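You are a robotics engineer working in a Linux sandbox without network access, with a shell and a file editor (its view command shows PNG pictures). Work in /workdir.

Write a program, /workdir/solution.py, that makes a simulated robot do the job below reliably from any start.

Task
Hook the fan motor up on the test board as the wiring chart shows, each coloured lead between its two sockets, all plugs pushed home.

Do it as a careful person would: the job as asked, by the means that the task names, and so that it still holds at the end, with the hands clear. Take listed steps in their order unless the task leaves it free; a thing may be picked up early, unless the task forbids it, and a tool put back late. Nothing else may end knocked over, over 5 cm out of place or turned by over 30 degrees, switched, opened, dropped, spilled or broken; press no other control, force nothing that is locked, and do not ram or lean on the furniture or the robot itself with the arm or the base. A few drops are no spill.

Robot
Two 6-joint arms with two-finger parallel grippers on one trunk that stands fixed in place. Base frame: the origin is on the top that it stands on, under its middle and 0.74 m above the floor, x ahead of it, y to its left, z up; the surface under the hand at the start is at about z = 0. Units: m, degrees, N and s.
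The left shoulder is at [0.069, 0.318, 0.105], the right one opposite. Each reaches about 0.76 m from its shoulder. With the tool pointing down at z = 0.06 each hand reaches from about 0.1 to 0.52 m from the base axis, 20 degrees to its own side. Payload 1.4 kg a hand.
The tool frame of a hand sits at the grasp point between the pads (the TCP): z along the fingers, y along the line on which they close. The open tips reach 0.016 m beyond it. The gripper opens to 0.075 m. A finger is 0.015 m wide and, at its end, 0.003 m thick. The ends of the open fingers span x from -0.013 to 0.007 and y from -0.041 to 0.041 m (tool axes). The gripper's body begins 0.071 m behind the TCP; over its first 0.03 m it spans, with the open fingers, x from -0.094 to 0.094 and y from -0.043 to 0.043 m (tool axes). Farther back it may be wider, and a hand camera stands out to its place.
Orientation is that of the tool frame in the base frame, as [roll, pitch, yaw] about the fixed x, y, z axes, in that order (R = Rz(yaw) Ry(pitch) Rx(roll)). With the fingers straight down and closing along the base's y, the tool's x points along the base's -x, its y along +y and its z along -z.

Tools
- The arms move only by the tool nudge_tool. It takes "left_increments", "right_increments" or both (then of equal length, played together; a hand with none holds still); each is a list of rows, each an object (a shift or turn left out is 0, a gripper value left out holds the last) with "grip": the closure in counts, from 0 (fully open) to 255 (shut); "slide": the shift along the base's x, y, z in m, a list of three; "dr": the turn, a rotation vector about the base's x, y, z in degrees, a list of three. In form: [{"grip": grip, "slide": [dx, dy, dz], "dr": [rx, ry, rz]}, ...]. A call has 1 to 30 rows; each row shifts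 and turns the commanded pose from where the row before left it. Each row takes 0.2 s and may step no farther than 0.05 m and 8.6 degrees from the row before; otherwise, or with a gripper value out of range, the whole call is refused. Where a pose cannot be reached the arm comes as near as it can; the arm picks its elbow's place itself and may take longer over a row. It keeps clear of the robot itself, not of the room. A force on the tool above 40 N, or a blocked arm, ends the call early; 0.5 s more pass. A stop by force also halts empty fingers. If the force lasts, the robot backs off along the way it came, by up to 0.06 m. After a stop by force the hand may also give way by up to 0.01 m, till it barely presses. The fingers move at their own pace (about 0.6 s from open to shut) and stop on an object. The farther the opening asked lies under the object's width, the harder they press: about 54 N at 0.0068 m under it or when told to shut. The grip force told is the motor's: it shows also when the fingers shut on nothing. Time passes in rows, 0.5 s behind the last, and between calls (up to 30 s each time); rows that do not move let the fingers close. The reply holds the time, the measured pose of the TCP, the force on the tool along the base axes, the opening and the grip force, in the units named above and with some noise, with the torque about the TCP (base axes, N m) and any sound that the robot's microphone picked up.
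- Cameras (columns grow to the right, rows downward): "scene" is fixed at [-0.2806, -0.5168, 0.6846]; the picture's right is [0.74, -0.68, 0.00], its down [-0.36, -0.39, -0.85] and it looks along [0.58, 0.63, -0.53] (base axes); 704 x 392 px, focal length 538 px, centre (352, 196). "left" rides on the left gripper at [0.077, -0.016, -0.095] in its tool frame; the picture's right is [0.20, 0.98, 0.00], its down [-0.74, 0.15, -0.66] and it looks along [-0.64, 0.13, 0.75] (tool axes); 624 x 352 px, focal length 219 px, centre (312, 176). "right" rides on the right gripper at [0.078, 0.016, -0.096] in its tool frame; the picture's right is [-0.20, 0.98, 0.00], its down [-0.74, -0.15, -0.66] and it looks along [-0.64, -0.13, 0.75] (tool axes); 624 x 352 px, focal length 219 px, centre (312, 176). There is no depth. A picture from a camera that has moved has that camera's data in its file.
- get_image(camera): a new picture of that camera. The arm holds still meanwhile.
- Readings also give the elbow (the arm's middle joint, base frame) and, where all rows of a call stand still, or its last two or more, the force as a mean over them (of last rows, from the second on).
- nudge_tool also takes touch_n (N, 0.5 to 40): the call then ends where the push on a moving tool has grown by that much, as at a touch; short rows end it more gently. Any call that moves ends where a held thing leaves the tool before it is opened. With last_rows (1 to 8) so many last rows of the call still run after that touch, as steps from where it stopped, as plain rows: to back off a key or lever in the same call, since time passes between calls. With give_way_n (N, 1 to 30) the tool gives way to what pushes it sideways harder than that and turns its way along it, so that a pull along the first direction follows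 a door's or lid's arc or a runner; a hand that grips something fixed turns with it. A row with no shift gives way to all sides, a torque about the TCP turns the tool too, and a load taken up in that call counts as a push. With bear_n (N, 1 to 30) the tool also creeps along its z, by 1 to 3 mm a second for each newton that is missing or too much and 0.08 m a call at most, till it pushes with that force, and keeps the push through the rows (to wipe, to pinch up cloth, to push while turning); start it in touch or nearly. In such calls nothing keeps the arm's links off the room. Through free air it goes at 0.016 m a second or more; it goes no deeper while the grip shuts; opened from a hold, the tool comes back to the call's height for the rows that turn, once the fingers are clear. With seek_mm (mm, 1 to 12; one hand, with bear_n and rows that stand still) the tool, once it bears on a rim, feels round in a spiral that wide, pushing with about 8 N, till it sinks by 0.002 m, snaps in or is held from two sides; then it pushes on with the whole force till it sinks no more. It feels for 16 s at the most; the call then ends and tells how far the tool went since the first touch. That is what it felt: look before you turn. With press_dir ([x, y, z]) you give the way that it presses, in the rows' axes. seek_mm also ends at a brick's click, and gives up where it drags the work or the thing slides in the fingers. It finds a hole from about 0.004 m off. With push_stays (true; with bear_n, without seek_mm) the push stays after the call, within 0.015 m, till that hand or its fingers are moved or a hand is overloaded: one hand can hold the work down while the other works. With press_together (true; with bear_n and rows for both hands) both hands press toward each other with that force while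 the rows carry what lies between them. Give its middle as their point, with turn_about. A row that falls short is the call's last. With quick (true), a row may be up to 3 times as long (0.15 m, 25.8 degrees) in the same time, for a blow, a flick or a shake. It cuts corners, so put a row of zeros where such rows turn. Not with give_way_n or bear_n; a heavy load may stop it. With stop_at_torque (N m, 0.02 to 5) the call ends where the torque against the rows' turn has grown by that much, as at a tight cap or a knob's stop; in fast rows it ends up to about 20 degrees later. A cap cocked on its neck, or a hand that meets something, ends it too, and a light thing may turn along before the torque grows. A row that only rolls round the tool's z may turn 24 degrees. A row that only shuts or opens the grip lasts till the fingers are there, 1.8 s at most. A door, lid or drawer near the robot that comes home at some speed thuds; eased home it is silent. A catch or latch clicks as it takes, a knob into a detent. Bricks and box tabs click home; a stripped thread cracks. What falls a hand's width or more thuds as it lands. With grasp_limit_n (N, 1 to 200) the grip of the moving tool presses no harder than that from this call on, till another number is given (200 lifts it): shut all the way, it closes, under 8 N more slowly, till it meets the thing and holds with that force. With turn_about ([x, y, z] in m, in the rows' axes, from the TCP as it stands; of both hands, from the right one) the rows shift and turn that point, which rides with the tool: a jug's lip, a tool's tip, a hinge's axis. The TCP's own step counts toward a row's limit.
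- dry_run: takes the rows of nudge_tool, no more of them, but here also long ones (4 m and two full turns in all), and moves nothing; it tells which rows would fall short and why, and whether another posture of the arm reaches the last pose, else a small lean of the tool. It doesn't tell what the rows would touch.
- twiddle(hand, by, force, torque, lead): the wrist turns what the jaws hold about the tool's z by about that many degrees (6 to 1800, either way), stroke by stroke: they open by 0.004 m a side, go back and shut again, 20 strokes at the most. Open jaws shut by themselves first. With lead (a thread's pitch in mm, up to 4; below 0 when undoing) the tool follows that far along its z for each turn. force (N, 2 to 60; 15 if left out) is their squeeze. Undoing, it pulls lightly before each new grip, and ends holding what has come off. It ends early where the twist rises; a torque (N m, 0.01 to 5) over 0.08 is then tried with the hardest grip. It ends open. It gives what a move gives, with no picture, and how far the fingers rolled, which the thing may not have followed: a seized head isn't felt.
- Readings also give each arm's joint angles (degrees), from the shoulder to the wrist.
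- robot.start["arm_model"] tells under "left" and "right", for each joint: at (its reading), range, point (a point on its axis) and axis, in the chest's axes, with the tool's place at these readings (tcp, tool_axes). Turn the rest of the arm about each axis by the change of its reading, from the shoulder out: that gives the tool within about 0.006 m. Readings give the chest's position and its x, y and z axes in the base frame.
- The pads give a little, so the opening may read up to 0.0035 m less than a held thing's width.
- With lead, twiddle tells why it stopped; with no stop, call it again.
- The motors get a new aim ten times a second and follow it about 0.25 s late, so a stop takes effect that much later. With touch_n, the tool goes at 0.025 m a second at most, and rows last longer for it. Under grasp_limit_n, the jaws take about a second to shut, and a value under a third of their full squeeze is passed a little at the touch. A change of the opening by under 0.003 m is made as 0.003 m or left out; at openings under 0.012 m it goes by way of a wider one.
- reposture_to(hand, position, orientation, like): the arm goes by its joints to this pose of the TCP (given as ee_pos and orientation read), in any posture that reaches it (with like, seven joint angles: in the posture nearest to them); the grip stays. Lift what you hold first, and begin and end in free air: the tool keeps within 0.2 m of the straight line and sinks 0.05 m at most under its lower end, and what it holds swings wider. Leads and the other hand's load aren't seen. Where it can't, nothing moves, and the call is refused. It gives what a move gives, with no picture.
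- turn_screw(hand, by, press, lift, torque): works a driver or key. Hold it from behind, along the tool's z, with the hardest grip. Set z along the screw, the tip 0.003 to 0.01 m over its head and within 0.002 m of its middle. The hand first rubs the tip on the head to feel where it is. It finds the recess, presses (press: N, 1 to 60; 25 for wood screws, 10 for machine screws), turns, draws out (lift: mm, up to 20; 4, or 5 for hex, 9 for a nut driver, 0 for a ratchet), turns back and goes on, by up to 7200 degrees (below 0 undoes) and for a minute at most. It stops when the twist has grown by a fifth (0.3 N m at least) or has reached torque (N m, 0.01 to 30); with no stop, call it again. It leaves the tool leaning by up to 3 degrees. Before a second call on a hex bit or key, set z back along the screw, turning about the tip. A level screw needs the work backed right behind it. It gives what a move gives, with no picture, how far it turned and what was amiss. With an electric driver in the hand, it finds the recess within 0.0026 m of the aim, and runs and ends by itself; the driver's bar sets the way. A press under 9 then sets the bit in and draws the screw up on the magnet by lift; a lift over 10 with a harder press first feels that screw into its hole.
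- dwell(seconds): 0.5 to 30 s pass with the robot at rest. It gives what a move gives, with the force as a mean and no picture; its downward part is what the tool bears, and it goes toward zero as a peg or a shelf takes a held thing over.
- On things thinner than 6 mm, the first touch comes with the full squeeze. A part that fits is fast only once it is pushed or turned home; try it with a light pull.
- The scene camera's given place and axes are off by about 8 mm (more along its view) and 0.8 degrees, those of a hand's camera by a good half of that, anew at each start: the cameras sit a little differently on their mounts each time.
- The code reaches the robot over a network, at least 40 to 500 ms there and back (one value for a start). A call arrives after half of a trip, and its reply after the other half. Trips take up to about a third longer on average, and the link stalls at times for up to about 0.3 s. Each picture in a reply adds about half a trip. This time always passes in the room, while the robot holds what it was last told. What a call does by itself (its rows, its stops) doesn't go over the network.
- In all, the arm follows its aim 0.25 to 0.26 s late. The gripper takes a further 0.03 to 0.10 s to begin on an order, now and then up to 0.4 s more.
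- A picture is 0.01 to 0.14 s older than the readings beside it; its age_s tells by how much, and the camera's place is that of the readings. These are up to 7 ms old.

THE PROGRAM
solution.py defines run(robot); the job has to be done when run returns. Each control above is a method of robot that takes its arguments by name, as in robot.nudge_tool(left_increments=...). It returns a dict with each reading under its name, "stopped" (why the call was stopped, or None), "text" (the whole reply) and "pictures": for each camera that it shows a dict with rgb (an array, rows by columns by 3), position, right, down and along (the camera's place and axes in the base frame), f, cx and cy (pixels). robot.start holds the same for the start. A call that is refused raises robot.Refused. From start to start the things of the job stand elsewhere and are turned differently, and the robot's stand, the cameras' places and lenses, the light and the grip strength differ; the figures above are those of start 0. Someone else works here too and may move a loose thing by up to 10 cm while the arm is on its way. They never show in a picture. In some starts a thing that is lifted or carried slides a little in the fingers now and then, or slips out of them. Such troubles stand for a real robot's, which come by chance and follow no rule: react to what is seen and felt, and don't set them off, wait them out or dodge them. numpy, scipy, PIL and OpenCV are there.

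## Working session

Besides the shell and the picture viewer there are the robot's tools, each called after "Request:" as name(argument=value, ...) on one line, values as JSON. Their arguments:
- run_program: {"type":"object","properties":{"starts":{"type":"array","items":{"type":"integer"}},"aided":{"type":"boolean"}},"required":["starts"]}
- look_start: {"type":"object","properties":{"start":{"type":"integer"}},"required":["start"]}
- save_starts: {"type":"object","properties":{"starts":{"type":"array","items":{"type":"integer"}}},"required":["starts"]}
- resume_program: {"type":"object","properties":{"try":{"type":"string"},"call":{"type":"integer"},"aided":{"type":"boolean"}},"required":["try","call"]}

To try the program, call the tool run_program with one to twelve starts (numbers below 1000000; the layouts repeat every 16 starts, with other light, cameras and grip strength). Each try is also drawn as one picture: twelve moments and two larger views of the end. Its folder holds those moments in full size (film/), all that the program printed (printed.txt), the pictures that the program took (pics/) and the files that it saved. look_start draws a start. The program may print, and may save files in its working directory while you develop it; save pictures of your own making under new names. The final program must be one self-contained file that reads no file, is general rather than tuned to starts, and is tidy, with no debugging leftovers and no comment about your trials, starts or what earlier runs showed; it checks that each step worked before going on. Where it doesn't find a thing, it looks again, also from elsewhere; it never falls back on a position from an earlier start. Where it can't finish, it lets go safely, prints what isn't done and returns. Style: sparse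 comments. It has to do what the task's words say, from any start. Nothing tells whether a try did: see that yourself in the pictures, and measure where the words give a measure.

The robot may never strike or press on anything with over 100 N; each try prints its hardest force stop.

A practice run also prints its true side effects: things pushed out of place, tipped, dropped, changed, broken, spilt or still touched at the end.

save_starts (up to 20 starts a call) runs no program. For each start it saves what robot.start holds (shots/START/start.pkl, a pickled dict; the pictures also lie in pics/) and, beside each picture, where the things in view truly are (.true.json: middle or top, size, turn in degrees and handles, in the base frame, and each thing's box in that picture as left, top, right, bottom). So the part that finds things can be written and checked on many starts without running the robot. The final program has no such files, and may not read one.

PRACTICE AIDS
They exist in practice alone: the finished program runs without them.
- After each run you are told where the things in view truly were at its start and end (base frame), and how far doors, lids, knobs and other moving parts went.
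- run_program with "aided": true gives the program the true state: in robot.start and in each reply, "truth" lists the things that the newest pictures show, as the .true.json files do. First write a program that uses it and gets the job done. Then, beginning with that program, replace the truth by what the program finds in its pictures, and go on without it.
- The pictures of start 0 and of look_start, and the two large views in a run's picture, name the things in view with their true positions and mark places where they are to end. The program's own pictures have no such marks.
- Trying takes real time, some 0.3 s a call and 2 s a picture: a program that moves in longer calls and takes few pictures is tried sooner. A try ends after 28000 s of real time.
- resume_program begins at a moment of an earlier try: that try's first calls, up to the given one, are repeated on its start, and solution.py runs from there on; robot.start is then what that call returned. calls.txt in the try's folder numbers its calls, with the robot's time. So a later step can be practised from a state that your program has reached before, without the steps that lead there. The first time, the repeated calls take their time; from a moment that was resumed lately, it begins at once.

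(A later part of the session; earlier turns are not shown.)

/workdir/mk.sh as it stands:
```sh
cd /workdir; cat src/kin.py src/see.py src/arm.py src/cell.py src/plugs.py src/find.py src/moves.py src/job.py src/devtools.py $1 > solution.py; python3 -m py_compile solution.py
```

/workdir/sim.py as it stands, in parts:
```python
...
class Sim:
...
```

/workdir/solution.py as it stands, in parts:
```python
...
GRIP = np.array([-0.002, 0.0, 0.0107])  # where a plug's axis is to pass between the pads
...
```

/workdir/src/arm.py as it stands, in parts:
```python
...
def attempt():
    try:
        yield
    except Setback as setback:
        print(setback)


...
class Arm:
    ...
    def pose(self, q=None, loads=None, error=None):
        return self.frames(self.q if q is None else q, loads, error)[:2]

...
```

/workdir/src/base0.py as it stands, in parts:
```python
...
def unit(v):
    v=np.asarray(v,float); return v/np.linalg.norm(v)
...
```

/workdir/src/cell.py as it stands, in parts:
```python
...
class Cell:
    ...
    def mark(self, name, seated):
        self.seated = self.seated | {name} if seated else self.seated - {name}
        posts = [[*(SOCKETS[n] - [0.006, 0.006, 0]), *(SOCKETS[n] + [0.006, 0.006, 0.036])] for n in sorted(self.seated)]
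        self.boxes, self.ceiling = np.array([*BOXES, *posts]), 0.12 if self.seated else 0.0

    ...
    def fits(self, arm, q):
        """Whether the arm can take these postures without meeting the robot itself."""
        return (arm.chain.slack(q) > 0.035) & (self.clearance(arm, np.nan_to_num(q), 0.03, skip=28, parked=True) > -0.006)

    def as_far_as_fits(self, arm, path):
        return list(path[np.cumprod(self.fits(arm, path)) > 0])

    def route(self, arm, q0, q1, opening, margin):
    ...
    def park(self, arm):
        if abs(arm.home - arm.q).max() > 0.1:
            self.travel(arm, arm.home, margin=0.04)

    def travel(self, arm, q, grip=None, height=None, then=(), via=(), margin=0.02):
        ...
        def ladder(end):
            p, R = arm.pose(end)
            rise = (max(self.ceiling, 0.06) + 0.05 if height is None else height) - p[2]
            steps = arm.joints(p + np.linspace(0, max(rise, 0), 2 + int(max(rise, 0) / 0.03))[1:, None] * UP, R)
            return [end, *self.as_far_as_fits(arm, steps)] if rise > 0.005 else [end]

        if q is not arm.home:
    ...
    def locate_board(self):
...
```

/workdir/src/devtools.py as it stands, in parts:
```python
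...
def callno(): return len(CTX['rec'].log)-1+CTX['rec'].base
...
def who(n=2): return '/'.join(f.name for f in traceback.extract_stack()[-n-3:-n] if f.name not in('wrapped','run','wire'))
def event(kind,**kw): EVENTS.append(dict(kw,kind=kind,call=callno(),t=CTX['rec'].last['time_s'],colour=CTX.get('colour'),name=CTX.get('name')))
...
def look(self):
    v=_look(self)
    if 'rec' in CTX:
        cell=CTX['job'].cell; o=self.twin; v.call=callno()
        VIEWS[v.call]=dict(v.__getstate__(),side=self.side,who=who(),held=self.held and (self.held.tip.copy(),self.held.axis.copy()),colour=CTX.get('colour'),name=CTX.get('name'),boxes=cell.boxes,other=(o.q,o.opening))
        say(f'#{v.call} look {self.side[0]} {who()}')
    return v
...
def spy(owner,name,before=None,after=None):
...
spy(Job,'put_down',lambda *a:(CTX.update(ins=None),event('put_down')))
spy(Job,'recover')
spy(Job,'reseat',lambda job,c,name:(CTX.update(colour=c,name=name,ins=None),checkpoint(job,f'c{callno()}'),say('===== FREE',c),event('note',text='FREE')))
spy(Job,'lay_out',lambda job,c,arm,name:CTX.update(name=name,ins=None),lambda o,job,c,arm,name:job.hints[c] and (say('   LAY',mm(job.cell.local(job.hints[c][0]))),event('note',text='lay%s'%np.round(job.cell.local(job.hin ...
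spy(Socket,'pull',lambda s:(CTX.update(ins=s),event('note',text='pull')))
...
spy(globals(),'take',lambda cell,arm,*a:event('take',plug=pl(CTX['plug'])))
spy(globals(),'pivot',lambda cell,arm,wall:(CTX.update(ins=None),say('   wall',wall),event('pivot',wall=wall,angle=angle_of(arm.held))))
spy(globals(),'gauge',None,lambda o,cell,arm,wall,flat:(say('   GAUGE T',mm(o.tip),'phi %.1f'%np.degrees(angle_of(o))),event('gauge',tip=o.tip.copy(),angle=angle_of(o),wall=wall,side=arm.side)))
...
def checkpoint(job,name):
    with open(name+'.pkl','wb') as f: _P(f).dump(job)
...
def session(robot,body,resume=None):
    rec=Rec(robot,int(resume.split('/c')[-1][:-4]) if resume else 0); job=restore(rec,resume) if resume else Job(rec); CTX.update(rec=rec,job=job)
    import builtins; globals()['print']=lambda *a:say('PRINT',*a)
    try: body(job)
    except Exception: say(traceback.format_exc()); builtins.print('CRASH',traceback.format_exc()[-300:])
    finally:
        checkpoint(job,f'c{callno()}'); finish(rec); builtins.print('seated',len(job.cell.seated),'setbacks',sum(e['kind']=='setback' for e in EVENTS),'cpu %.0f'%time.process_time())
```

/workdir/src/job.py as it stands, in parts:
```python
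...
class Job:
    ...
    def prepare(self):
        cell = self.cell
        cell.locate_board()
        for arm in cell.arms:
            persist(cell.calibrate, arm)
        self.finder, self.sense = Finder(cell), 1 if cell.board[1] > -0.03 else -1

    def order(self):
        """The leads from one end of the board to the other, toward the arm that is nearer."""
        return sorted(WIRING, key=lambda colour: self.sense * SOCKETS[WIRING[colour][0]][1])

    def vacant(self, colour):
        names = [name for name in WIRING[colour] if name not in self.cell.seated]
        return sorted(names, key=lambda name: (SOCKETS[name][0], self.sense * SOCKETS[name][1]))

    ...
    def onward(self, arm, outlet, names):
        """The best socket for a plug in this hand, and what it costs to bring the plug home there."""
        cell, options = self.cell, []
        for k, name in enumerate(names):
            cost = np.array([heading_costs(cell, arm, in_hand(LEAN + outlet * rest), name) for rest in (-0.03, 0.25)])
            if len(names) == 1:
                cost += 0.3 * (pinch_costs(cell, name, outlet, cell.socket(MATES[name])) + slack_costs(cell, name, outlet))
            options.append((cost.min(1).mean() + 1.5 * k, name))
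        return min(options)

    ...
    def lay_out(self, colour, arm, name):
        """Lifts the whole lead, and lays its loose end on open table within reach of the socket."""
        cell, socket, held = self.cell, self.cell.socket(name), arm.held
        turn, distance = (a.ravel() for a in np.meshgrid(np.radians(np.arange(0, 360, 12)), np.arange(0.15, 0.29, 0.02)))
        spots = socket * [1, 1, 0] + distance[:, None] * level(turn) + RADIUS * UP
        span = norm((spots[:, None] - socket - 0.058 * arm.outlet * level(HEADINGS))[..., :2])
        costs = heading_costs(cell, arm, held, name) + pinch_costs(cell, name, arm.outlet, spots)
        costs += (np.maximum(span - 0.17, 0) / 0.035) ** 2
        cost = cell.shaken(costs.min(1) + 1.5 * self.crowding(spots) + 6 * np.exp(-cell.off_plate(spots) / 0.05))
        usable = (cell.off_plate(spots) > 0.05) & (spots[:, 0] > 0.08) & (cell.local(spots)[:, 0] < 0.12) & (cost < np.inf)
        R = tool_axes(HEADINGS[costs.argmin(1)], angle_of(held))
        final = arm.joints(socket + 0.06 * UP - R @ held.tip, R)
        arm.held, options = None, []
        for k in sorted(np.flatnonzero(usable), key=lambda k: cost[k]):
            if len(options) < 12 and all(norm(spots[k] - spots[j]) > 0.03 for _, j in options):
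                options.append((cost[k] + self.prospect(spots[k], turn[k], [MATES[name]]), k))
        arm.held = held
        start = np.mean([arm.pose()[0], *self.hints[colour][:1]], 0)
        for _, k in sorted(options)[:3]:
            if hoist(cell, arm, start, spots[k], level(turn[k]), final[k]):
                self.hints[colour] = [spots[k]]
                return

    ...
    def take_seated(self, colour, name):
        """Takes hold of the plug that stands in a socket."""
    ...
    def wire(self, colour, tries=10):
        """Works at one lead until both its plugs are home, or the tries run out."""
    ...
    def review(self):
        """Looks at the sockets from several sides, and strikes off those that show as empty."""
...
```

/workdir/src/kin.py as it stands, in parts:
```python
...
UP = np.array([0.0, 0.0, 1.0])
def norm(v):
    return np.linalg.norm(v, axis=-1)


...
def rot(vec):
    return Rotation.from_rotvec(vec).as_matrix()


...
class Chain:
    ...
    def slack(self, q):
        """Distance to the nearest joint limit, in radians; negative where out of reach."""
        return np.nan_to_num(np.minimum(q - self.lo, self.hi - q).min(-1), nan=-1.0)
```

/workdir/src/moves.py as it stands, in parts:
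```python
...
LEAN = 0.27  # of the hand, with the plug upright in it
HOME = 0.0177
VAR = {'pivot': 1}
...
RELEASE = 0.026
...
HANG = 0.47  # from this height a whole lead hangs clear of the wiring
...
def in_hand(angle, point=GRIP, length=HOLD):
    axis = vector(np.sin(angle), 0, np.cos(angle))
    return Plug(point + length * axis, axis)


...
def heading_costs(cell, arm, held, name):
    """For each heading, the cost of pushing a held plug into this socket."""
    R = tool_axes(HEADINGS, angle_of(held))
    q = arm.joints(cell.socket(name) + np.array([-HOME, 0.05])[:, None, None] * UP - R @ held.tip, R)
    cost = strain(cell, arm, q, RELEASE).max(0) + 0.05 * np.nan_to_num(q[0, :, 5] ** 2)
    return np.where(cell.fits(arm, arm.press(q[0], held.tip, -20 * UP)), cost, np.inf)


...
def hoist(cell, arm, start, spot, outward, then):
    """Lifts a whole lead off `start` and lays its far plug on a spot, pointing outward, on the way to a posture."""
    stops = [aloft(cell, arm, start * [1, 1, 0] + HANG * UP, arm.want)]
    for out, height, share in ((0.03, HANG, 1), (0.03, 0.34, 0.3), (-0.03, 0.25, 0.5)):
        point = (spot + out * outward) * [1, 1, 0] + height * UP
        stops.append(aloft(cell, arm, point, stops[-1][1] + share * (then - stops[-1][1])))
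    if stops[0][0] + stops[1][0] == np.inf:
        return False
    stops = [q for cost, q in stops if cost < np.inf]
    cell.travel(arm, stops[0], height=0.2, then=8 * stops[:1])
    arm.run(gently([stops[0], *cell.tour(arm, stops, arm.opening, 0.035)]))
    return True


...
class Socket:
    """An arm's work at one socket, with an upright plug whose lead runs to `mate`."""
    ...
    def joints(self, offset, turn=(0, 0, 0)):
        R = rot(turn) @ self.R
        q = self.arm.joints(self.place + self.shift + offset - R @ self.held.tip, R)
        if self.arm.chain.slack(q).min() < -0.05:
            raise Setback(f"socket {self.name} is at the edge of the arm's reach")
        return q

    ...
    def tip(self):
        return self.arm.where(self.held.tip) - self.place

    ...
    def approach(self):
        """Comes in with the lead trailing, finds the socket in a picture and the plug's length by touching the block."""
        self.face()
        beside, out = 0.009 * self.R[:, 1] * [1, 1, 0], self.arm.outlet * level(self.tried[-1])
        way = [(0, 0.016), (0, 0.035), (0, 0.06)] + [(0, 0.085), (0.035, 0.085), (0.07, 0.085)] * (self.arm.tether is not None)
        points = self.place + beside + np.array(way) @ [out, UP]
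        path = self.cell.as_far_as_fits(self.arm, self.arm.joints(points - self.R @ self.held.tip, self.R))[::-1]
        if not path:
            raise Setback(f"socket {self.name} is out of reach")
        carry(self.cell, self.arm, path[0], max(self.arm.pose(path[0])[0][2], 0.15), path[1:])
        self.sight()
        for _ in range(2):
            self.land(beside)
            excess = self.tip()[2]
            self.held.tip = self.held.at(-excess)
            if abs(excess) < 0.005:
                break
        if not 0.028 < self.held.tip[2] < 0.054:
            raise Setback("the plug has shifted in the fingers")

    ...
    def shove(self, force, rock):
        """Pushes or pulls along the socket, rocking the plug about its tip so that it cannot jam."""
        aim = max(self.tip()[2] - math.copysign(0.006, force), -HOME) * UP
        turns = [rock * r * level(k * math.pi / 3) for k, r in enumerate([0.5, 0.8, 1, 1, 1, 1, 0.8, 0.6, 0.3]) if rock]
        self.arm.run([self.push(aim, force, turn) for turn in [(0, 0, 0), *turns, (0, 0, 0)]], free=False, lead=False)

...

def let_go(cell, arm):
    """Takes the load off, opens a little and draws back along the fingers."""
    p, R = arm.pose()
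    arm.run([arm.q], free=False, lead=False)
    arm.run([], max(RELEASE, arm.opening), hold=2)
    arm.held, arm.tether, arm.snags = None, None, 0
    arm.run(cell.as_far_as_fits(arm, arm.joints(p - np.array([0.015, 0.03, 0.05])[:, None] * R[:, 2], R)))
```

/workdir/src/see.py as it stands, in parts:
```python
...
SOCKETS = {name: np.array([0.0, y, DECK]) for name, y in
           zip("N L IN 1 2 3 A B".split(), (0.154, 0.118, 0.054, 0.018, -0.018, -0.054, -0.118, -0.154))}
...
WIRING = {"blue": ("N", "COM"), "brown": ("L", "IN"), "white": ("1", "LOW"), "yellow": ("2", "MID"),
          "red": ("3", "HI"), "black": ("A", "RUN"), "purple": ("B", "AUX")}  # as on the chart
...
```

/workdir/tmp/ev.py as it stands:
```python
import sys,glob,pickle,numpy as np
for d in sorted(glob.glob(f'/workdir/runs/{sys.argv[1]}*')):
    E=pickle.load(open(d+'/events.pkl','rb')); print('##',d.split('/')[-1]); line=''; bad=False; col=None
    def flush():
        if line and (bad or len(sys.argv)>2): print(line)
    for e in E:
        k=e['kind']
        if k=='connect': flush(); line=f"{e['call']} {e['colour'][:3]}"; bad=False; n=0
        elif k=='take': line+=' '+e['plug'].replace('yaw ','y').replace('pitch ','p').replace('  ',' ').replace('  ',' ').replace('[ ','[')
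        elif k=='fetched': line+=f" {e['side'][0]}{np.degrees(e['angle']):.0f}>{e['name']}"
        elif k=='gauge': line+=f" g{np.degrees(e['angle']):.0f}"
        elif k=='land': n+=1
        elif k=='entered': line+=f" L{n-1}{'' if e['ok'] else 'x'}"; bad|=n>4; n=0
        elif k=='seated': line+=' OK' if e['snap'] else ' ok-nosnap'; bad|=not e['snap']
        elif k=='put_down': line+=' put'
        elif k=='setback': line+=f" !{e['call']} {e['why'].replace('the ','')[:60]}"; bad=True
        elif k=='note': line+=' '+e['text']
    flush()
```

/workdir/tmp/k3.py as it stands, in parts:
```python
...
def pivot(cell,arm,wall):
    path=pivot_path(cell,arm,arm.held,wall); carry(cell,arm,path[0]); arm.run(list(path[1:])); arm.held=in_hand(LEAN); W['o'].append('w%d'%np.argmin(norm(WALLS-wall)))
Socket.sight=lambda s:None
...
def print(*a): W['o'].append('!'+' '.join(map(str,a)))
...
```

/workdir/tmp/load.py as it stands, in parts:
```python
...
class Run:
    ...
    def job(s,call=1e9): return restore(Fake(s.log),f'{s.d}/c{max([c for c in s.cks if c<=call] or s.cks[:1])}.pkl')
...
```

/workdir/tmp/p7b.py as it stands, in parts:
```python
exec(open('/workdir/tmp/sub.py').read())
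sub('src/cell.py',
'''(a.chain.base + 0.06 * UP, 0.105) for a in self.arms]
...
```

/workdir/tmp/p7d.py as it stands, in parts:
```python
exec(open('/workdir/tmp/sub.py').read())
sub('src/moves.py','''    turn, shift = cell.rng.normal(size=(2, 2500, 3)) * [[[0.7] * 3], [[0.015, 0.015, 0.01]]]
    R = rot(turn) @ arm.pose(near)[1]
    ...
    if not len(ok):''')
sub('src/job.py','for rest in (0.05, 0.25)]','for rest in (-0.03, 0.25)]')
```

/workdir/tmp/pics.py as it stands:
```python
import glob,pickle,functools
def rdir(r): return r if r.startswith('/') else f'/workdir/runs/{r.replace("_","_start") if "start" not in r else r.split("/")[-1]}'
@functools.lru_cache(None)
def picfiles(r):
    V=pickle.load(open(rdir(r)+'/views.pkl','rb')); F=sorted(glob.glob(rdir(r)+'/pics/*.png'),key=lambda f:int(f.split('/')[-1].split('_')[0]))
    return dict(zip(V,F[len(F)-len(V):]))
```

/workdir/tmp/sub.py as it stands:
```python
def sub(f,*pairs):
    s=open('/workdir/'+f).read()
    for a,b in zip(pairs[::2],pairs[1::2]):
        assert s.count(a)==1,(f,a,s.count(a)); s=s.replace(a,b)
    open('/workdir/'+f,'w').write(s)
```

```bash
cd /workdir && cat > tmp/p7e.py <<'E'
exec(open('/workdir/tmp/sub.py').read())
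sub('src/moves.py','''    for out, height, share in ((0.03, HANG, 1), (0.03, 0.34, 0.3), (-0.03, 0.25, 0.5)):
''','''    for out, height, share in ((-0.11, HANG - 0.02, 0.4), (0.02, 0.35, 0.5), (-0.03, 0.25, 0.5)):
''',
'''    if stops[0][0] + stops[1][0] == np.inf:
''','''    if min(stops[0][0], stops[1][0]) + stops[2][0] > 4.5:
''',
'''    stops = [q for cost, q in stops if cost < np.inf]
''','''    stops = [q for cost, q in stops if cost < 3]
''')
E
python3 tmp/p7e.py; export OMP_NUM_THREADS=1; (timeout 560 python3 tmp/k3.py 0 3 > tmp/o1.txt 2>&1 &  timeout 560 python3 tmp/k3.py 4 8 > tmp/o2.txt 2>&1; wait); cat tmp/o1.txt tmp/o2.txt | cut -c1-220
```

```text
== 0 [0.3  0.25 0.  ] [[-100, -20, 80, 45], [10, -20, 80, 45]]
  pur r-63 PUT[-12 -12] l57 w4 lay[-19 -15] B h-112 p0.0 l57 w7 AUX h-82 p0.0 
  bla l75 w11 lay[-21 -16] A h-98 p0.0 l57 w7 RUN h-82 p0.0 
  red l57 w10 lay[-21 -15] 3 h-82 p0.0 l57 w7 HI h-90 p0.1 
  yel r-81 PUT[  5 -30] l75 w4 lay[-17 -14] 2 h-75 p0.0 l69 w6 MID h-90 p0.1 
  whi l69 w6 NOLAY 1 h45 p0.0 l75 w10 LOW h-90 p0.1 
  bro l63 w11 lay[-14  21] IN h60 p0.0 l75 w10 L h-53 p0.0 
  blu l75 w4 lay[-17  28] N h75 p0.0 l57 w6 COM h75 p0.1 
  t 669 calls 246 cpu 54
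== 3 [ 0.3  -0.18  0.  ] [[0, -35, 95, 45], [-90, -20, 80, 45]]
  blu r57 w4 lay[-19  11] N h120 p0.0 r57 w7 COM h75 p0.1 
  bro l57 w6 lay[-17   4] L h-82 p0.0 r69 w1 IN h68 p0.0 
  whi l-63 PUT[-12   7] r57 w1 lay[-19  10] 1 h90 p0.0 r57 w0 LOW h105 p0.6 
  yel r57 w0 lay[-21   8] 2 h82 p0.0 r57 w4 MID h105 p0.6 
  red r81 w1 lay[-17   7] 3 h75 p0.0 r69 w4 HI h105 p0.6 
  bla l-63 PUT[-10   2] r57 w4 lay[-11 -30] A h-53 p0.0 r57 w6 RUN h-75 p0.2 
  pur r63 w4 lay[-14 -31] B h-60 p0.0 r57 w7 AUX h-82 p0.0 
  t 743 calls 256 cpu 55
== 4 [ 0.29 -0.08  0.  ] [[-30, -35, 95, 45], [-70, -20, 80, 45]]
  blu r57 w4 lay[-3 40] N h60 p0.0 l57 w3 COM h0 p2.3 
  bro l57 w6 lay[-15  -5] L h-60 p0.0 r75 w1 IN h75 p0.0 
  whi l57 w6 lay[-16  -5] 1 h-90 p0.0 r75 w0 LOW h98 p0.8 
  yel r57 w0 NOLAY 2 h-30 p0.0 r63 w0 MID h105 p0.6 
  red l-63 PUT[-10  -1] r63 w1 lay[-19  -1] 3 h98 p0.0 r57 w5 HI h112 p0.3 
  bla l63 PUT[-17  17] r75 w0 lay[ -6 -32] A h-38 p0.0 r57 w7 RUN h112 p0.7 
  pur r57 w5 lay[ -6 -33] B h-38 p0.0 r57 w7 AUX h-68 p0.5 
  t 740 calls 251 cpu 54
== 8 [0.3  0.02 0.  ] [[-40, -35, 95, 45], [-40, -35, 95, 45]]
  pur r57 w0 lay[  2 -34] B h-15 p0.0 r57 w1 AUX h-30 p1.7 
  bla l57 w6 lay[  2 -35] A h-60 p0.0 r57 w0 RUN h-15 p2.1 
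  red l57 w6 lay[-19 -14] 3 h-90 p0.0 r87 PUT[-12  -3] l-69 PUT[-11  -3] l-69 PUT[-11   1] l-69 PUT[-12   1] l-69 PUT[-12   0] FAILED
  yel r57 w0 lay[-20  13] 2 h75 p0.0 l57 w6 MID h-90 p0.1 
  whi l57 w6 lay[-19   6] 1 h-120 p0.0 l57 w6 LOW h-90 p0.1 
  bro l57 w6 lay[-19   5] IN h-112 p0.0 l57 w6 L h-75 p0.0 
  blu r63 PUT[-16 -15] r63 PUT[-20  14] l57 w6 lay[-2 36] N h38 p0.0 l57 w6 COM h45 p1.1 
  t 758 calls 277 cpu 89
```

```bash
cd /workdir && cat > tmp/e8.py <<'E'
exec(open('/workdir/tmp/load.py').read()); exec(open('/workdir/sim.py').read())
for s in map(int,sys.argv[1:]):
  sim=Sim(s); job=Job(sim); cell=job.cell; cell.locate_board(); job.sense=1 if cell.board[1]>-.03 else -1; print('==',s,cell.board.round(2))
  for c in job.order():
    for name in job.vacant(c):
        if SOCKETS[name][0]>0: print('%4s'%name,' | '.join(' '.join('%4.1f'%heading_costs(cell,arm,in_hand(np.radians(a),GRIP-[sl,0,0]),name).min() for a,sl in ((0,-.005),(5,-.005),(10,-.005),(15,.004),(20,.004),(25,.004),(30,.004),(34,.004))) for arm in cell.arms))
        cell.mark(name,True)
E
python3 tmp/e8.py 8 0 3
```

```text
== 8 [0.3  0.02 0.  ]
 AUX  inf  inf  inf  inf  inf  0.2  0.0  0.0 |  inf  inf  0.5  0.1  0.0  0.0  0.0  0.0
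 RUN  inf  inf  inf  inf  0.2  0.1  0.0  0.0 |  inf  inf  inf  0.2  0.1  0.1  0.1  0.1
  HI  inf  inf  inf  0.4  0.1  0.0  0.0  0.0 |  inf  inf  inf  0.4  0.1  0.1  0.1  0.1
 MID  inf  inf  inf  0.2  0.0  0.0  0.0  0.0 |  inf  inf  inf  inf  0.2  0.1  0.1  0.1
 LOW  inf  inf  0.6  0.1  0.0  0.0  0.0  0.0 |  inf  inf  inf  inf  inf  0.2  0.1  0.1
 COM  0.8  inf  0.3  0.1  0.0  0.0  0.0  0.0 |  inf  inf  inf  inf  inf  inf  0.2  0.2
== 0 [0.3  0.25 0.  ]
 AUX  0.6  0.6  0.2  0.0  0.0  0.0  0.0  0.0 |  inf  inf  inf  inf  inf  inf  inf  0.6
 RUN  0.6  0.4  0.2  0.1  0.0  0.0  0.0  0.0 |  inf  inf  inf  inf  inf  inf  inf  inf
  HI  0.5  0.4  0.1  0.1  0.0  0.0  0.0  0.0 |  inf  inf  inf  inf  inf  inf  inf  inf
 MID  0.5  0.3  0.1  0.1  0.0  0.0  0.0  0.0 |  inf  inf  inf  inf  inf  inf  inf  inf
 LOW  0.5  0.3  0.1  0.1  0.1  0.0  0.0  0.0 |  inf  inf  inf  inf  inf  inf  inf  inf
 COM  0.5  0.3  0.1  0.1  0.1  0.1  0.1  0.1 |  inf  inf  inf  inf  inf  inf  inf  inf
== 3 [ 0.3  -0.18  0.  ]
 COM  inf  inf  inf  inf  inf  inf  0.1  0.0 |  0.9  inf  0.3  0.1  0.0  0.0  0.0  0.0
 LOW  inf  inf  inf  inf  inf  inf  inf  0.2 |  0.7  inf  0.3  0.1  0.0  0.0  0.0  0.0
 MID  inf  inf  inf  inf  inf  inf  inf  inf |  0.6  0.5  0.2  0.1  0.0  0.0  0.0  0.0
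  HI  inf  inf  inf  inf  inf  inf  inf  inf |  0.5  0.4  0.1  0.1  0.0  0.0  0.0  0.0
 RUN  inf  inf  inf  inf  inf  inf  inf  inf |  0.5  0.3  0.1  0.1  0.0  0.0  0.0  0.0
 AUX  inf  inf  inf  inf  inf  inf  inf  inf |  0.5  0.3  0.1  0.1  0.0  0.0  0.0  0.0
```

```bash
cd /workdir && cat > tmp/p7f.py <<'E'
exec(open('/workdir/tmp/sub.py').read())
sub('src/cell.py','''    def as_far_as_fits(self, arm, path):
        return list(path[np.cumprod(self.fits(arm, path)) > 0])
''','''    def way_out(self, arm, points, R):
        """Joint vectors through these points, as far as they fit; the hand pitches outward where its wrist has to."""
        axis = np.cross(unit((points[0] - arm.chain.base) * [1, 1, 0]), UP)
        q = arm.joints(points, (rot(np.arange(0, 0.5, 0.03)[:, None] * axis) @ R)[:, None])
        path = q[(arm.chain.slack(q) > 0.04).argmax(0), np.arange(len(points))]
        return list(path[np.cumprod(self.fits(arm, path)) > 0])
''',
'''            steps = arm.joints(p + np.linspace(0, max(rise, 0), 2 + int(max(rise, 0) / 0.03))[1:, None] * UP, R)
            return [end, *self.as_far_as_fits(arm, steps)] if rise > 0.005 else [end]
''','''            steps = p + np.linspace(0, max(rise, 0), 2 + int(max(rise, 0) / 0.03))[1:, None] * UP
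            return [end, *self.way_out(arm, steps, R)] if rise > 0.005 else [end]
''')
sub('src/moves.py','np.array([-HOME, 0.05])','np.array([-HOME, 0.028])',
'''self.cell.as_far_as_fits(self.arm, self.arm.joints(points - self.R @ self.held.tip, self.R))[::-1]''','''self.cell.way_out(self.arm, points - self.R @ self.held.tip, self.R)[::-1]''',
'''cell.as_far_as_fits(arm, arm.joints(p - np.array([0.015, 0.03, 0.05])[:, None] * R[:, 2], R))''','''cell.way_out(arm, p - np.array([0.015, 0.03, 0.05])[:, None] * R[:, 2], R)''')
sub('src/job.py','for rest in (-0.03, 0.25)]','for rest in (0.08, 0.25)]','sorted(options)[:3]','sorted(options)','socket + 0.06 * UP - R @ held.tip','socket + 0.028 * UP - R @ held.tip')
sub('tmp/k3.py','arm.held=in_hand(LEAN);','arm.held=in_hand(LEAN+(.15 if arm.outlet>0 else -.2));')
E
python3 tmp/p7f.py; export OMP_NUM_THREADS=1; (timeout 560 python3 tmp/k3.py 0 1 2 6 > tmp/o1.txt 2>&1 &  timeout 560 python3 tmp/k3.py 4 8 10 7 > tmp/o2.txt 2>&1; wait); cat tmp/o1.txt tmp/o2.txt | cut -c1-220
```

```text
== 0 [0.3  0.25 0.  ] [[-100, -20, 80, 45], [10, -20, 80, 45]]
  pur r-63 PUT[-12 -12] l57 w4 lay[-19 -15] B h-112 p0.0 l57 w7 AUX h-82 p0.0 
  bla l75 w11 lay[-21 -16] A h-98 p0.0 l57 w7 RUN h-82 p0.0 
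  red l57 w10 lay[-19 -14] 3 h-90 p0.0 l57 w7 HI h-90 p0.1 
  yel r-81 PUT[-12 -13] l57 w7 lay[-17 -14] 2 h-75 p0.0 l69 w6 MID h-90 p0.1 
  whi l69 w6 lay[-14 -14] 1 h-60 p0.0 l75 w10 LOW h-90 p0.1 
  bro l63 w11 lay[-14  21] IN h60 p0.0 l75 w10 L h-53 p0.0 
  blu l75 w4 lay[-17  28] N h75 p0.0 l57 w6 COM h75 p0.1 
  t 737 calls 253 cpu 56
== 1 [0.25 0.17 0.  ] [[-90, -20, 80, 45], [-10, -20, 80, 45]]
  pur r57 w0 lay[  6 -33] B h0 p0.0 r57 w1 AUX h0 p2.4 
  bla l69 w6 lay[-15 -29] A h-68 p0.0 r57 w0 RUN h15 p2.6 
  red l57 w10 lay[-13 -27] 3 h-60 p0.0 r87 PUT[  6 -28] l63 w7 HI h-98 p0.0 
  yel r57 w0 lay[-14 -12] 2 h120 p0.8 !no way to take the yellow plug lay[-12 -22] 2 h-75 p0.0 r87 PUT[  9 -28] l-51 w11 MID h53 p0.0 
  whi l63 w6 lay[-12  -7] 1 h-75 p0.0 l75 w11 LOW h-98 p0.0 
  bro l57 w11 lay[-15  -6] IN h-75 p0.0 l69 w10 L h-60 p0.0 
  blu r-63 PUT[ -9 -24] l75 w4 lay[-14  31] N h60 p0.0 l57 w6 COM h75 p0.1 
  t 820 calls 280 cpu 60
== 2 [0.31 0.23 0.  ] [[-100, -20, 80, 45], [10, -35, 95, 45]]
  pur r51 w0 lay[-19  -7] B h90 p0.0 l57 w7 AUX h-82 p0.0 
  bla l75 w11 lay[-21 -16] A h-98 p0.0 l57 w7 RUN h-82 p0.0 
  red l57 w10 lay[-21 -15] 3 h-90 p0.0 l51 w7 HI h-90 p0.1 
  yel r-63 PUT[-11  -4] l57 w7 lay[-19 -10] 2 h-82 p0.0 l57 w6 MID h-90 p0.1 
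  whi l69 w6 lay[-17 -11] 1 h-75 p0.0 l69 w10 LOW h-90 p0.1 
  bro l75 w11 lay[ 2 28] IN h60 p0.0 l-75 PUT[ 2 31] l57 w10 L h-60 p0.0 
  blu l63 w4 lay[-17  28] N h75 p0.0 l57 w6 COM h75 p0.1 
  t 693 calls 246 cpu 47
== 6 [ 0.32 -0.19  0.  ] [[0, -35, 95, 45], [-100, -20, 80, 45]]
  blu r57 w4 lay[-19  15] N h112 p0.0 r57 w7 COM h82 p0.0 
  bro l57 w6 lay[-19   3] L h-90 p0.0 r57 w1 IN h75 p0.0 
  whi l-63 PUT[-11   5] r57 w1 lay[-19  10] 1 h90 p0.0 r57 w0 LOW h98 p0.8 
  yel r57 w0 lay[-21   8] 2 h82 p0.0 r57 w4 MID h105 p0.6 
  red l-63 PUT[-11  -1] r57 w4 lay[-17   7] 3 h75 p0.0 r69 w4 HI h98 p0.8 
  bla l-63 PUT[-11   0] r57 w4 lay[-17 -24] A h-75 p0.0 r57 w6 RUN h-75 p0.2 
  pur r63 w4 lay[-14 -31] B h-68 p0.0 r57 w7 AUX h-82 p0.0 
  t 807 calls 269 cpu 60
== 4 [ 0.29 -0.08  0.  ] [[-30, -35, 95, 45], [-70, -20, 80, 45]]
  blu r57 w4 lay[-19  24] N h90 p0.0 r57 w7 COM h82 p0.0 
  bro l57 w6 lay[-15  -5] L h-75 p0.0 r75 w1 IN h82 p0.0 
  whi l57 w6 lay[-16  -5] 1 h-90 p0.0 r75 w0 LOW h98 p0.8 
  yel r57 w0 lay[-19  -2] 2 h112 p0.0 r57 w0 MID h105 p0.6 
  red l57 w6 lay[-15  -5] 3 h-105 p0.1 r75 w0 HI h112 p0.3 
  bla l63 PUT[-13  17] l63 PUT[-15  13] r75 w0 lay[ -6 -32] A h-38 p0.0 r57 w7 RUN h112 p0.7 
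  pur r57 w5 lay[ -6 -35] B h-53 p0.0 r57 w7 AUX h-75 p0.2 
  t 751 calls 254 cpu 53
== 8 [0.3  0.02 0.  ] [[-40, -35, 95, 45], [-40, -35, 95, 45]]
  pur r57 w0 lay[  2 -36] B h-15 p0.0 r57 w1 AUX h-45 p1.2 
  bla l57 w6 lay[-19 -16] A h-98 p0.0 l57 w7 RUN h-82 p0.0 
  red l57 w6 lay[-19 -14] 3 h-90 p0.0 l57 w7 HI h-98 p0.0 
  yel r57 w0 lay[-19   7] 2 h90 p0.0 l57 w6 MID h-98 p0.0 
  whi l57 w6 lay[-19   6] 1 h-120 p0.0 l57 w6 LOW h-98 p0.0 
  bro l57 w6 lay[-19   5] IN h-112 p0.0 l57 w6 L h-75 p0.0 
  blu r63 PUT[-17 -11] l75 w6 lay[-2 36] N h53 p0.0 l57 w6 COM h53 p0.8 
  t 717 calls 245 cpu 41
== 10 [0.31 0.03 0.  ] [[-40, -35, 95, 45], [-40, -35, 95, 45]]
  pur r57 w0 lay[  2 -36] B h-15 p0.0 r57 w1 AUX h-45 p1.2 
  bla l57 w6 lay[-19 -12] A h-112 p0.0 l57 w7 RUN h-82 p0.0 
  red l57 w6 lay[-19 -14] 3 h-90 p0.0 l57 w7 HI h-90 p0.1 
  yel r57 w0 lay[-19  12] 2 h75 p0.0 l57 w6 MID h-98 p0.0 
  whi l69 w6 lay[-19   2] 1 h-112 p0.0 l57 w6 LOW h-98 p0.0 
  bro l57 w6 lay[-19   5] IN h-112 p0.0 l57 w6 L h-75 p0.0 
  blu r63 PUT[-20 -13] l57 w6 lay[-2 36] N h53 p0.0 l57 w6 COM h53 p0.8 
  t 694 calls 237 cpu 43
== 7 [ 0.31 -0.08  0.  ] [[-30, -35, 95, 45], [-70, -20, 80, 45]]
  blu r57 w0 lay[-19  11] N h120 p0.0 l57 w7 COM h22 p1.8 
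  bro l57 w6 lay[-19  -2] L h-75 p0.0 r57 w1 IN h75 p0.0 
  whi l57 w6 lay[-19  -7] 1 h-90 p0.0 r57 w0 LOW h98 p0.8 
  yel r57 w0 lay[-19  -2] 2 h112 p0.0 r57 w0 MID h105 p0.6 
  red l57 w6 lay[-19  -5] 3 h-105 p0.1 r57 w5 HI h105 p0.6 
  bla l-63 PUT[-11  -5] r57 w4 lay[-19  -3] A h90 p0.0 r57 w7 RUN h105 p1.0 
  pur r57 w5 lay[ -6 -35] B h-53 p0.0 r57 w7 AUX h-68 p0.5 
  t 718 calls 244 cpu 43
```

```bash
cd /workdir && cat > tmp/p7g.py <<'E'
exec(open('/workdir/tmp/sub.py').read())
sub('src/moves.py','''def let_go(cell, arm):
    """Takes the load off, opens a little and draws back along the fingers."""
    p, R = arm.pose()
    arm.run([arm.q], free=False, lead=False)
    arm.run([], max(RELEASE, arm.opening), hold=2)
''','''def release(arm):
    """Takes the load off and opens a little."""
    arm.run([arm.q], free=False, lead=False)
    arm.run([], max(RELEASE, arm.opening), hold=2)


def let_go(cell, arm):
    """Opens and draws back along the fingers."""
    p, R = arm.pose()
    release(arm)
''')
sub('src/devtools.py',"event('pivot',wall=wall,","event('pivot',wall=wall,var=VAR['pivot'],",
"spy(Job,'recover')","spy(Job,'recover')\nspy(Cell,'untangle',lambda *a:event('note',text='UNTANGLE'))\nspy(globals(),'hoist',lambda cell,arm,start,spot,*a:event('hoist',spot=spot))")
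E
python3 tmp/p7g.py; cat > exp/j3.py <<'E'
_release=release
def release(arm):
    _release(arm)
    s=CTX.get('ins')
    if s and s.arm is arm and arm.held is not None and s.tip()[2]<-.008 and norm(s.tip()[:2])<.02:
        arm.look(); event('opened',socket=s.name,place=s.place,snap=arm.snapped)
_pull=Socket.pull
def pull(s):
    if 'insert' in who(1) and s.tip()[2]<-.011:
        release(s.arm); s.arm.run([],0,hold=4)
    _pull(s)
Socket.pull=pull
_conn=Job.connect
def conn(job,c): VAR['pivot']=int(job.cell.rng.integers(3)); return _conn(job,c)
Job.connect=conn
def run(robot):
    def body(job):
        cell=job.cell; job.prepare()
        for k in range(2):
            for colour in job.order():
                if cell.robot.last['time_s']<2600: job.wire(colour,10)
        event('review')
        with attempt(): job.review()
        event('reviewed'); checkpoint(job,f'c{callno()}')
        names=[n for c in ('blue','brown','white','yellow','red') for n in WIRING[c] if n in cell.seated]
        for name in cell.rng.permutation(names)[:3].tolist()+[cell.rng.choice(['A','B','RUN','AUX']).item()]:
            if name not in cell.seated or cell.robot.last['time_s']>2600: continue
            c=next(c for c in WIRING if name in WIRING[c]); CTX.update(colour=c,name=name); event('lift')
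            with attempt():
                s=job.take_seated(c,name); s.shove(-6,0); s.shove(-9.5,.05)
                if s.tip()[2]>-.008: s.shove(5,.04)
                cell.mark(name,True); let_go(cell,s.arm)
            with attempt():
                for arm in cell.arms:
                    if arm.held is not None: cell.mark(name,True); let_go(cell,arm)
        event('review')
        with attempt(): job.review()
        for arm in job.cell.arms: job.cell.park(arm)
    session(robot,body)
E
sh mk.sh exp/j3.py; rm -rf old/src_v7; cp -r src old/src_v7
```

```text
(no output)
```

```bash
cd /workdir && python3 - <<'E'
s=open('exp/j3.py').read()
s=s.replace("for k in range(2):","for k in range(1):").replace("for colour in job.order():","for colour in ('blue','white','yellow'):").replace("job.wire(colour,10)","job.wire(colour,5)").replace("[:3].tolist()","[:1].tolist()").replace("with attempt(): job.review()","pass")
open('exp/j3s.py','w').write(s)
E
sh mk.sh exp/j3s.py
```

```text
(no output)
```

Request:
run_program(starts=[128,131,132,136], aided=true)

```text
start 128: the program ran to its end; ended at 607 s after 261 calls; force stops 0; side effects: none; picture: runs/029_start128/film.png
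truly, at the start (base frame, m): brown patch lead middle [0.314, 0.638, 0.003]; brown banana plug middle [0.318, 0.522, 0.007], turned 7.0 degrees; brown banana plug middle [0.355, 0.53, 0.007], turned -161.0 degrees; blue patch lead middle [0.19, -0.098, 0.003]; blue banana plug middle [0.162, 0.014, 0.007], turned -172.0 degrees; blue banana plug middle [0.2, 0.017, 0.007], turned 3.0 degrees; white patch lead middle [0.501, 0.595, 0.003]; white banana plug middle [0.507, 0.48, 0.007], turned 8.0 degrees; white banana plug middle [0.544, 0.488, 0.007], turned -160.0 degrees; yellow patch lead middle [0.539, -0.155, 0.003]; yellow banana plug middle [0.456, -0.075, 0.007], turned -143.0 degrees; yellow banana plug middle [0.487, -0.052, 0.007], turned 35.0 degrees; red patch lead middle [0.154, 0.573, 0.003]; red banana plug middle [0.204, 0.469, 0.007], turned 35.0 degrees; red banana plug middle [0.236, 0.491, 0.007], turned -144.0 degrees; black patch lead middle [0.441, 0.638, 0.003]
truly, at the end (base frame, m): brown patch lead middle [0.314, 0.638, 0.003]; brown banana plug middle [0.304, 0.52, 0.007], turned -176.0 degrees; brown banana plug middle [0.355, 0.53, 0.007], turned 12.0 degrees; blue patch lead middle [0.376, 0.352, 0.067]; blue banana plug middle [0.415, 0.31, 0.057], turned 59.0 degrees; blue banana plug middle [0.297, 0.38, 0.057], turned -122.0 degrees; white patch lead middle [0.358, 0.236, 0.064]; white banana plug middle [0.297, 0.244, 0.059], turned -62.0 degrees; yellow patch lead middle [0.381, 0.173, 0.078]; yellow banana plug middle [0.297, 0.208, 0.057], turned 112.0 degrees; yellow banana plug middle [0.415, 0.238, 0.057], turned -16.0 degrees; red patch lead middle [0.153, 0.572, 0.003]; red banana plug middle [0.204, 0.468, 0.007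], turned -141.0 degrees; red banana plug middle [0.235, 0.492, 0.007], turned 34.0 degrees; black patch lead middle [0.441, 0.638, 0.003]; black banana plug middle [0.409, 0.527, 0.007], turned -11.0 degrees
seated 6 setbacks 0 cpu 31

start 131: the program ran to its end; ended at 975 s after 346 calls; force stops 1, the hardest at 40 N; side effects: none; picture: runs/029_start131/film.png
truly, at the start (base frame, m): brown patch lead middle [0.347, 0.178, 0.003]; brown banana plug middle [0.324, 0.065, 0.007], turned -7.0 degrees; brown banana plug middle [0.362, 0.064, 0.007], turned -174.0 degrees; blue patch lead middle [0.189, -0.56, 0.003]; blue banana plug middle [0.182, -0.445, 0.007], turned -179.0 degrees; blue banana plug middle [0.22, -0.449, 0.007], turned -8.0 degrees; white patch lead middle [0.517, 0.215, 0.004]; white banana plug middle [0.531, 0.1, 0.006], turned -172.0 degrees; white banana plug middle [0.564, 0.111, 0.007], turned -164.0 degrees; yellow patch lead middle [0.439, -0.578, 0.003]; yellow banana plug middle [0.432, -0.463, 0.007], turned 175.0 degrees; yellow banana plug middle [0.47, -0.467, 0.007], turned -7.0 degrees; red patch lead middle [0.239, 0.14, 0.003]; red banana plug middle [0.178, 0.042, 0.007], turned -23.0 degrees; red banana plug middle [0.213, 0.027, 0.007], turned 159.0 degrees; black patch lead middle [0.463, 0.204, 0.004]
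truly, at the end (base frame, m): brown patch lead middle [0.347, 0.178, 0.003]; brown banana plug middle [0.324, 0.065, 0.007], turned -2.0 degrees; brown banana plug middle [0.358, 0.064, 0.007], turned -5.0 degrees; blue patch lead middle [0.364, -0.052, 0.066]; blue banana plug middle [0.297, -0.02, 0.057], turned -61.0 degrees; blue banana plug middle [0.415, -0.09, 0.057], turned -151.0 degrees; white patch lead middle [0.333, -0.094, 0.074]; white banana plug middle [0.297, -0.156, 0.057], turned 82.0 degrees; white banana plug middle [0.39, -0.1, 0.053], turned -103.0 degrees; yellow patch lead middle [0.323, -0.065, 0.072]; yellow banana plug middle [0.297, -0.192, 0.057], turned -14.0 degrees; yellow banana plug middle [0.292, -0.05, 0.06], turned -171.0 degrees; red patch lead middle [0.239, 0.14, 0.003]; red banana plug middle [0.178, 0.042, 0.007], turned -22.0 degrees; red banana plug middle [0.208, 0.03, 0.007], turned -27.0 degrees; black patch lead middle [0.48, 0.145, 0.003]
seated 5 setbacks 6 cpu 50

start 132: the program ran to its end; ended at 810 s after 350 calls; force stops 0; side effects: hook white lead is still touched; picture: runs/029_start132/film.png
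truly, at the start (base frame, m): brown patch lead middle [0.347, 0.301, 0.003]; brown banana plug middle [0.32, 0.189, 0.007], turned -9.0 degrees; brown banana plug middle [0.358, 0.186, 0.007], turned -177.0 degrees; blue patch lead middle [0.29, -0.457, 0.003]; blue banana plug middle [0.253, -0.348, 0.007], turned -167.0 degrees; blue banana plug middle [0.291, -0.341, 0.007], turned 7.0 degrees; white patch lead middle [0.558, 0.3, 0.003]; white banana plug middle [0.55, 0.184, 0.007], turned 1.0 degrees; white banana plug middle [0.588, 0.188, 0.007], turned -167.0 degrees; yellow patch lead middle [0.509, -0.432, 0.003]; yellow banana plug middle [0.458, -0.328, 0.007], turned -163.0 degrees; yellow banana plug middle [0.495, -0.317, 0.007], turned 15.0 degrees; red patch lead middle [0.229, 0.257, 0.003]; red banana plug middle [0.168, 0.159, 0.007], turned -23.0 degrees; red banana plug middle [0.203, 0.145, 0.007], turned 158.0 degrees; black patch lead middle [0.447, 0.326, 0.003]
truly, at the end (base frame, m): brown patch lead middle [0.353, 0.3, 0.003]; brown banana plug middle [0.32, 0.189, 0.007], turned 175.0 degrees; brown banana plug middle [0.357, 0.185, 0.007], turned 174.0 degrees; blue patch lead middle [0.388, 0.061, 0.066]; blue banana plug middle [0.415, 0.01, 0.057], turned -82.0 degrees; blue banana plug middle [0.297, 0.08, 0.057], turned -118.0 degrees; white patch lead middle [0.141, -0.193, 0.029]; white banana plug middle [0.193, -0.199, 0.007], turned 5.0 degrees; white banana plug middle [0.187, -0.118, 0.007], turned -9.0 degrees; yellow patch lead middle [0.347, -0.057, 0.07]; yellow banana plug middle [0.297, -0.092, 0.059], turned -55.0 degrees; yellow banana plug middle [0.415, -0.062, 0.057], turned 29.0 degrees; red patch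 lead middle [0.229, 0.257, 0.003]; red banana plug middle [0.168, 0.159, 0.007], turned -23.0 degrees; red banana plug middle [0.203, 0.145, 0.007], turned 158.0 degrees; black patch lead middle [0.447, 0.327, 0.003]
seated 4 setbacks 6 cpu 58

start 136: the program ran to its end; ended at 756 s after 308 calls; force stops 0; side effects: none; picture: runs/029_start136/film.png
truly, at the start (base frame, m): brown patch lead middle [0.34, 0.397, 0.003]; brown banana plug middle [0.315, 0.284, 0.007], turned -8.0 degrees; brown banana plug middle [0.352, 0.282, 0.007], turned -176.0 degrees; blue patch lead middle [0.184, -0.321, 0.003]; blue banana plug middle [0.174, -0.206, 0.007], turned -178.0 degrees; blue banana plug middle [0.212, -0.209, 0.007], turned -6.0 degrees; white patch lead middle [0.502, 0.38, 0.003]; white banana plug middle [0.495, 0.265, 0.007], turned 1.0 degrees; white banana plug middle [0.533, 0.268, 0.007], turned -166.0 degrees; yellow patch lead middle [0.467, -0.339, 0.003]; yellow banana plug middle [0.509, -0.231, 0.007], turned 153.0 degrees; yellow banana plug middle [0.542, -0.25, 0.007], turned -32.0 degrees; red patch lead middle [0.192, 0.284, 0.003]; red banana plug middle [0.151, 0.176, 0.007], turned -12.0 degrees; red banana plug middle [0.188, 0.168, 0.007], turned 170.0 degrees; black patch lead middle [0.428, 0.429, 0.003]
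truly, at the end (base frame, m): brown patch lead middle [0.34, 0.397, 0.003]; brown banana plug middle [0.315, 0.284, 0.007], turned -8.0 degrees; brown banana plug middle [0.352, 0.282, 0.007], turned 177.0 degrees; blue patch lead middle [0.393, 0.157, 0.065]; blue banana plug middle [0.415, 0.11, 0.057], turned 135.0 degrees; blue banana plug middle [0.297, 0.18, 0.057], turned 115.0 degrees; white patch lead middle [0.372, 0.08, 0.081]; white banana plug middle [0.297, 0.044, 0.057], turned -119.0 degrees; white banana plug middle [0.415, 0.074, 0.057], turned 171.0 degrees; yellow patch lead middle [0.356, 0.05, 0.063]; yellow banana plug middle [0.415, 0.038, 0.058], turned 90.0 degrees; yellow banana plug middle [0.297, 0.008, 0.057], turned -118.0 degrees; red patch lead middle [0.192, 0.284, 0.003]; red banana plug middle [0.151, 0.176, 0.007], turned -11.0 degrees; red banana plug middle [0.188, 0.168, 0.007], turned 169.0 degrees; black patch lead middle [0.428, 0.429, 0.003]
seated 6 setbacks 2 cpu 48
```

```bash
cd /workdir; python3 tmp/ev.py 029 all | cut -c1-230; cat tmp/q14.py | head -30
```

```text
## 029_start128
34 blu [-96 -216 6] y95 p0 s0.81 l75>N g23 lay[-170  278] h75/144 L1 OK
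64 blu [-113 292 7] y-139 p-0 s0.90 l69>COM g22 h75/149 L1 OK
91 whi [207 259 6] y-77 p0 s0.87 l69>1 g29 lay[-170 -105] h-75/-144 L1 OK
128 whi [-158 -162 6] y-148 p-1 s0.57 l-63>LOW g8 h-53/-166 L1 OK
156 yel [164 -306 7] y127 p-1 s0.91 r-81>None put
166 yel [-121 -128 7] y77 p-0 s0.84 l63>2 g28 lay[-210 -111] h-82/-156 L1 OK
200 yel [-142 -121 7] y-147 p0 s0.90 l75>MID g27 h75/-166 L1 ok-nosnap pull h-90/-166 SWEEP L2 OK h30/14
## 029_start131
35 blu [-117 -276 6] y83 p0 s0.80 r57>N g25 lay[-188  287] h75/144 L1 OK
70 blu !82 no loose blue plug in sight FREE h-135/144 pull lay[-168   29] h-75/-144 L2 OK
107 blu [-83 32 6] y-72 p0 s0.84 r51>COM g23 h75/149 L1 OK
139 whi [235 276 6] y-82 p-1 s0.91 l-63>None put
149 whi [-123 79 6] y-115 p0 s0.89 r75>1 g29 lay[-186   55] h98/168 L1 OK
188 whi [-98 82 7] y113 p-1 s0.91 r-63>LOW g7 h-53/-166 L1 OK
219 yel [134 -294 7] y84 p-1 s0.80 r69>2 g30 lay[-171  104] h75/144 L1 !246 right arm stopped: stopped in row 10 (right hand): force on 
252 yel [33 -207 10] y12 p-1 s0.91 !274 fingers did not shut on a plug
274 yel [37 -206 9] y10 p-1 s0.90 !284 fingers did not shut on a plug
284 yel [36 -206 11] y11 p-1 s0.90 !294 fingers did not shut on a plug FREE h-22/-80 pull lay[-193   65] h90/156 L1 OK
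321 yel !333 no loose yellow plug in sight h120/-166
## 029_start132
35 blu [-5 -274 6] y98 p-0 s0.88 r57>N g23 lay[ 20 383] h60/84 L1 OK
67 blu [100 368 6] y59 p-0 s0.84 l57>COM g29 h22/148 L2 OK
97 whi [252 263 6] y-86 p-0 s0.83 l57>1 g27 lay[-154  -54] h-90/-156 L1 !119 left arm stopped: stopped in row 7 (left hand): held thing l pull h-120/-156 SWEEP L3 OK
146 whi !161 no loose white plug in sight FREE h135/-156 pull lay[-185  -25] h128/-168 L12x !202 white plug did not get into socket 1 put
206 whi [-146 -50 7] y-39 p-0 s0.58 !227 fingers did not shut on a plug
227 whi [-174 -75 6] y-142 p-0 s0.88 r63>1 g55 !242 plug did not come upright in fingers put
247 yel [164 -261 7] y105 p0 s0.84 r69>2 g23 lay[-190  -21] h112/180 L1 OK
276 yel [-112 14 8] y-175 p-4 s0.87 r81>MID g-6 !300 plug did not come upright in fingers put
305 yel [-69 -217 7] y142 p0 s0.88 r57>MID g30 h105/-167 L3 OK h15/13
## 029_start136
34 blu [-85 -243 6] y86 p0 s0.77 r63>None put
50 blu [-157 -224 6] y-175 p0 s0.82 l69>N !63 left arm stopped: stopped in row 11 (left hand): held thing 
68 blu [-88 -43 6] y-131 p-1 s0.61 l-63>N g4 lay[-72 373] h-45/108 L2 OK
107 blu [-87 352 6] y-142 p0 s0.85 l57>COM g30 h60/149 L1 OK
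134 whi [197 244 7] y-85 p-0 s0.88 l57>1 g28 lay[-186   57] h-120/168 L1 OK
161 whi [-122 2 7] y166 p-2 s0.70 r-63>None put
175 whi [-178 -165 6] y-179 p0 s0.82 r63>LOW g17 !192 socket LOW is out of reach put
197 whi [-113 -199 7] y116 p0 s0.79 r57>LOW g27 h98/-166 L4 OK
230 yel [243 -282 7] y59 p1 s0.83 r57>2 g25 lay[-186  117] h75/144 L1 OK
262 yel [-154 85 7] y-172 p-1 s0.85 r75>MID g29 h105/-166 L3 OK h-98/-166
# where was the mate after the first plug went in (truth), versus the spot aimed at
exec(open('/workdir/tmp/load.py').read())
import re
out=[]
for d in sorted(glob.glob(f'/workdir/runs/{sys.argv[1]}*')):
    r=Run(d); cell=r.job().cell; lay=None
    for i,e in enumerate(r.E):
        if e['kind']=='note' and e['text'].startswith('lay'): lay=e
        if e['kind']=='connect' and lay and lay['colour']==e['colour']:
            nxt=next((x for x in r.E[i+1:] if x['kind'] in('fetched','setback')),None); s=cell.place(SOCKETS[lay['name']]); m=None
            for k in range(e['call']+1,nxt['call']-2):
                for t in r.log[k][2].get('truth',[]):
                    if t['name']==e['colour']+' banana plug' and norm(np.array(t['centre'])-s-[0,0,.011])>.01: m=t
            aim=np.array(re.findall(r'-?\d+',lay['text']),int); loc=None if m is None else (cell.local(np.array(m['centre']))*1000).round().astype(int)
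            out.append((d[-3:],e['call'],lay['name'],aim,loc,nxt.get('why','ok')[:12],norm(aim-SOCKETS[lay['name']][:2]*1000),None if m is None else norm(loc[:2]-SOCKETS[lay['name']][:2]*1000))); lay=None
ok=[o for o in out if o[5]=='ok' and o[4] is not None]
print(len(out),'ok',len(ok),'miss',np.percentile([norm(o[4][:2]-o[3]) for o in ok],[25,50,75,90]).round(),'aimed',np.percentile([o[6] for o in ok],[10,50,90]).round(),'got',np.percentile([o[7] for o in ok],[10,50,90]).round())
for o in out:
    if o[5]!='ok': print(*o[:6])
```

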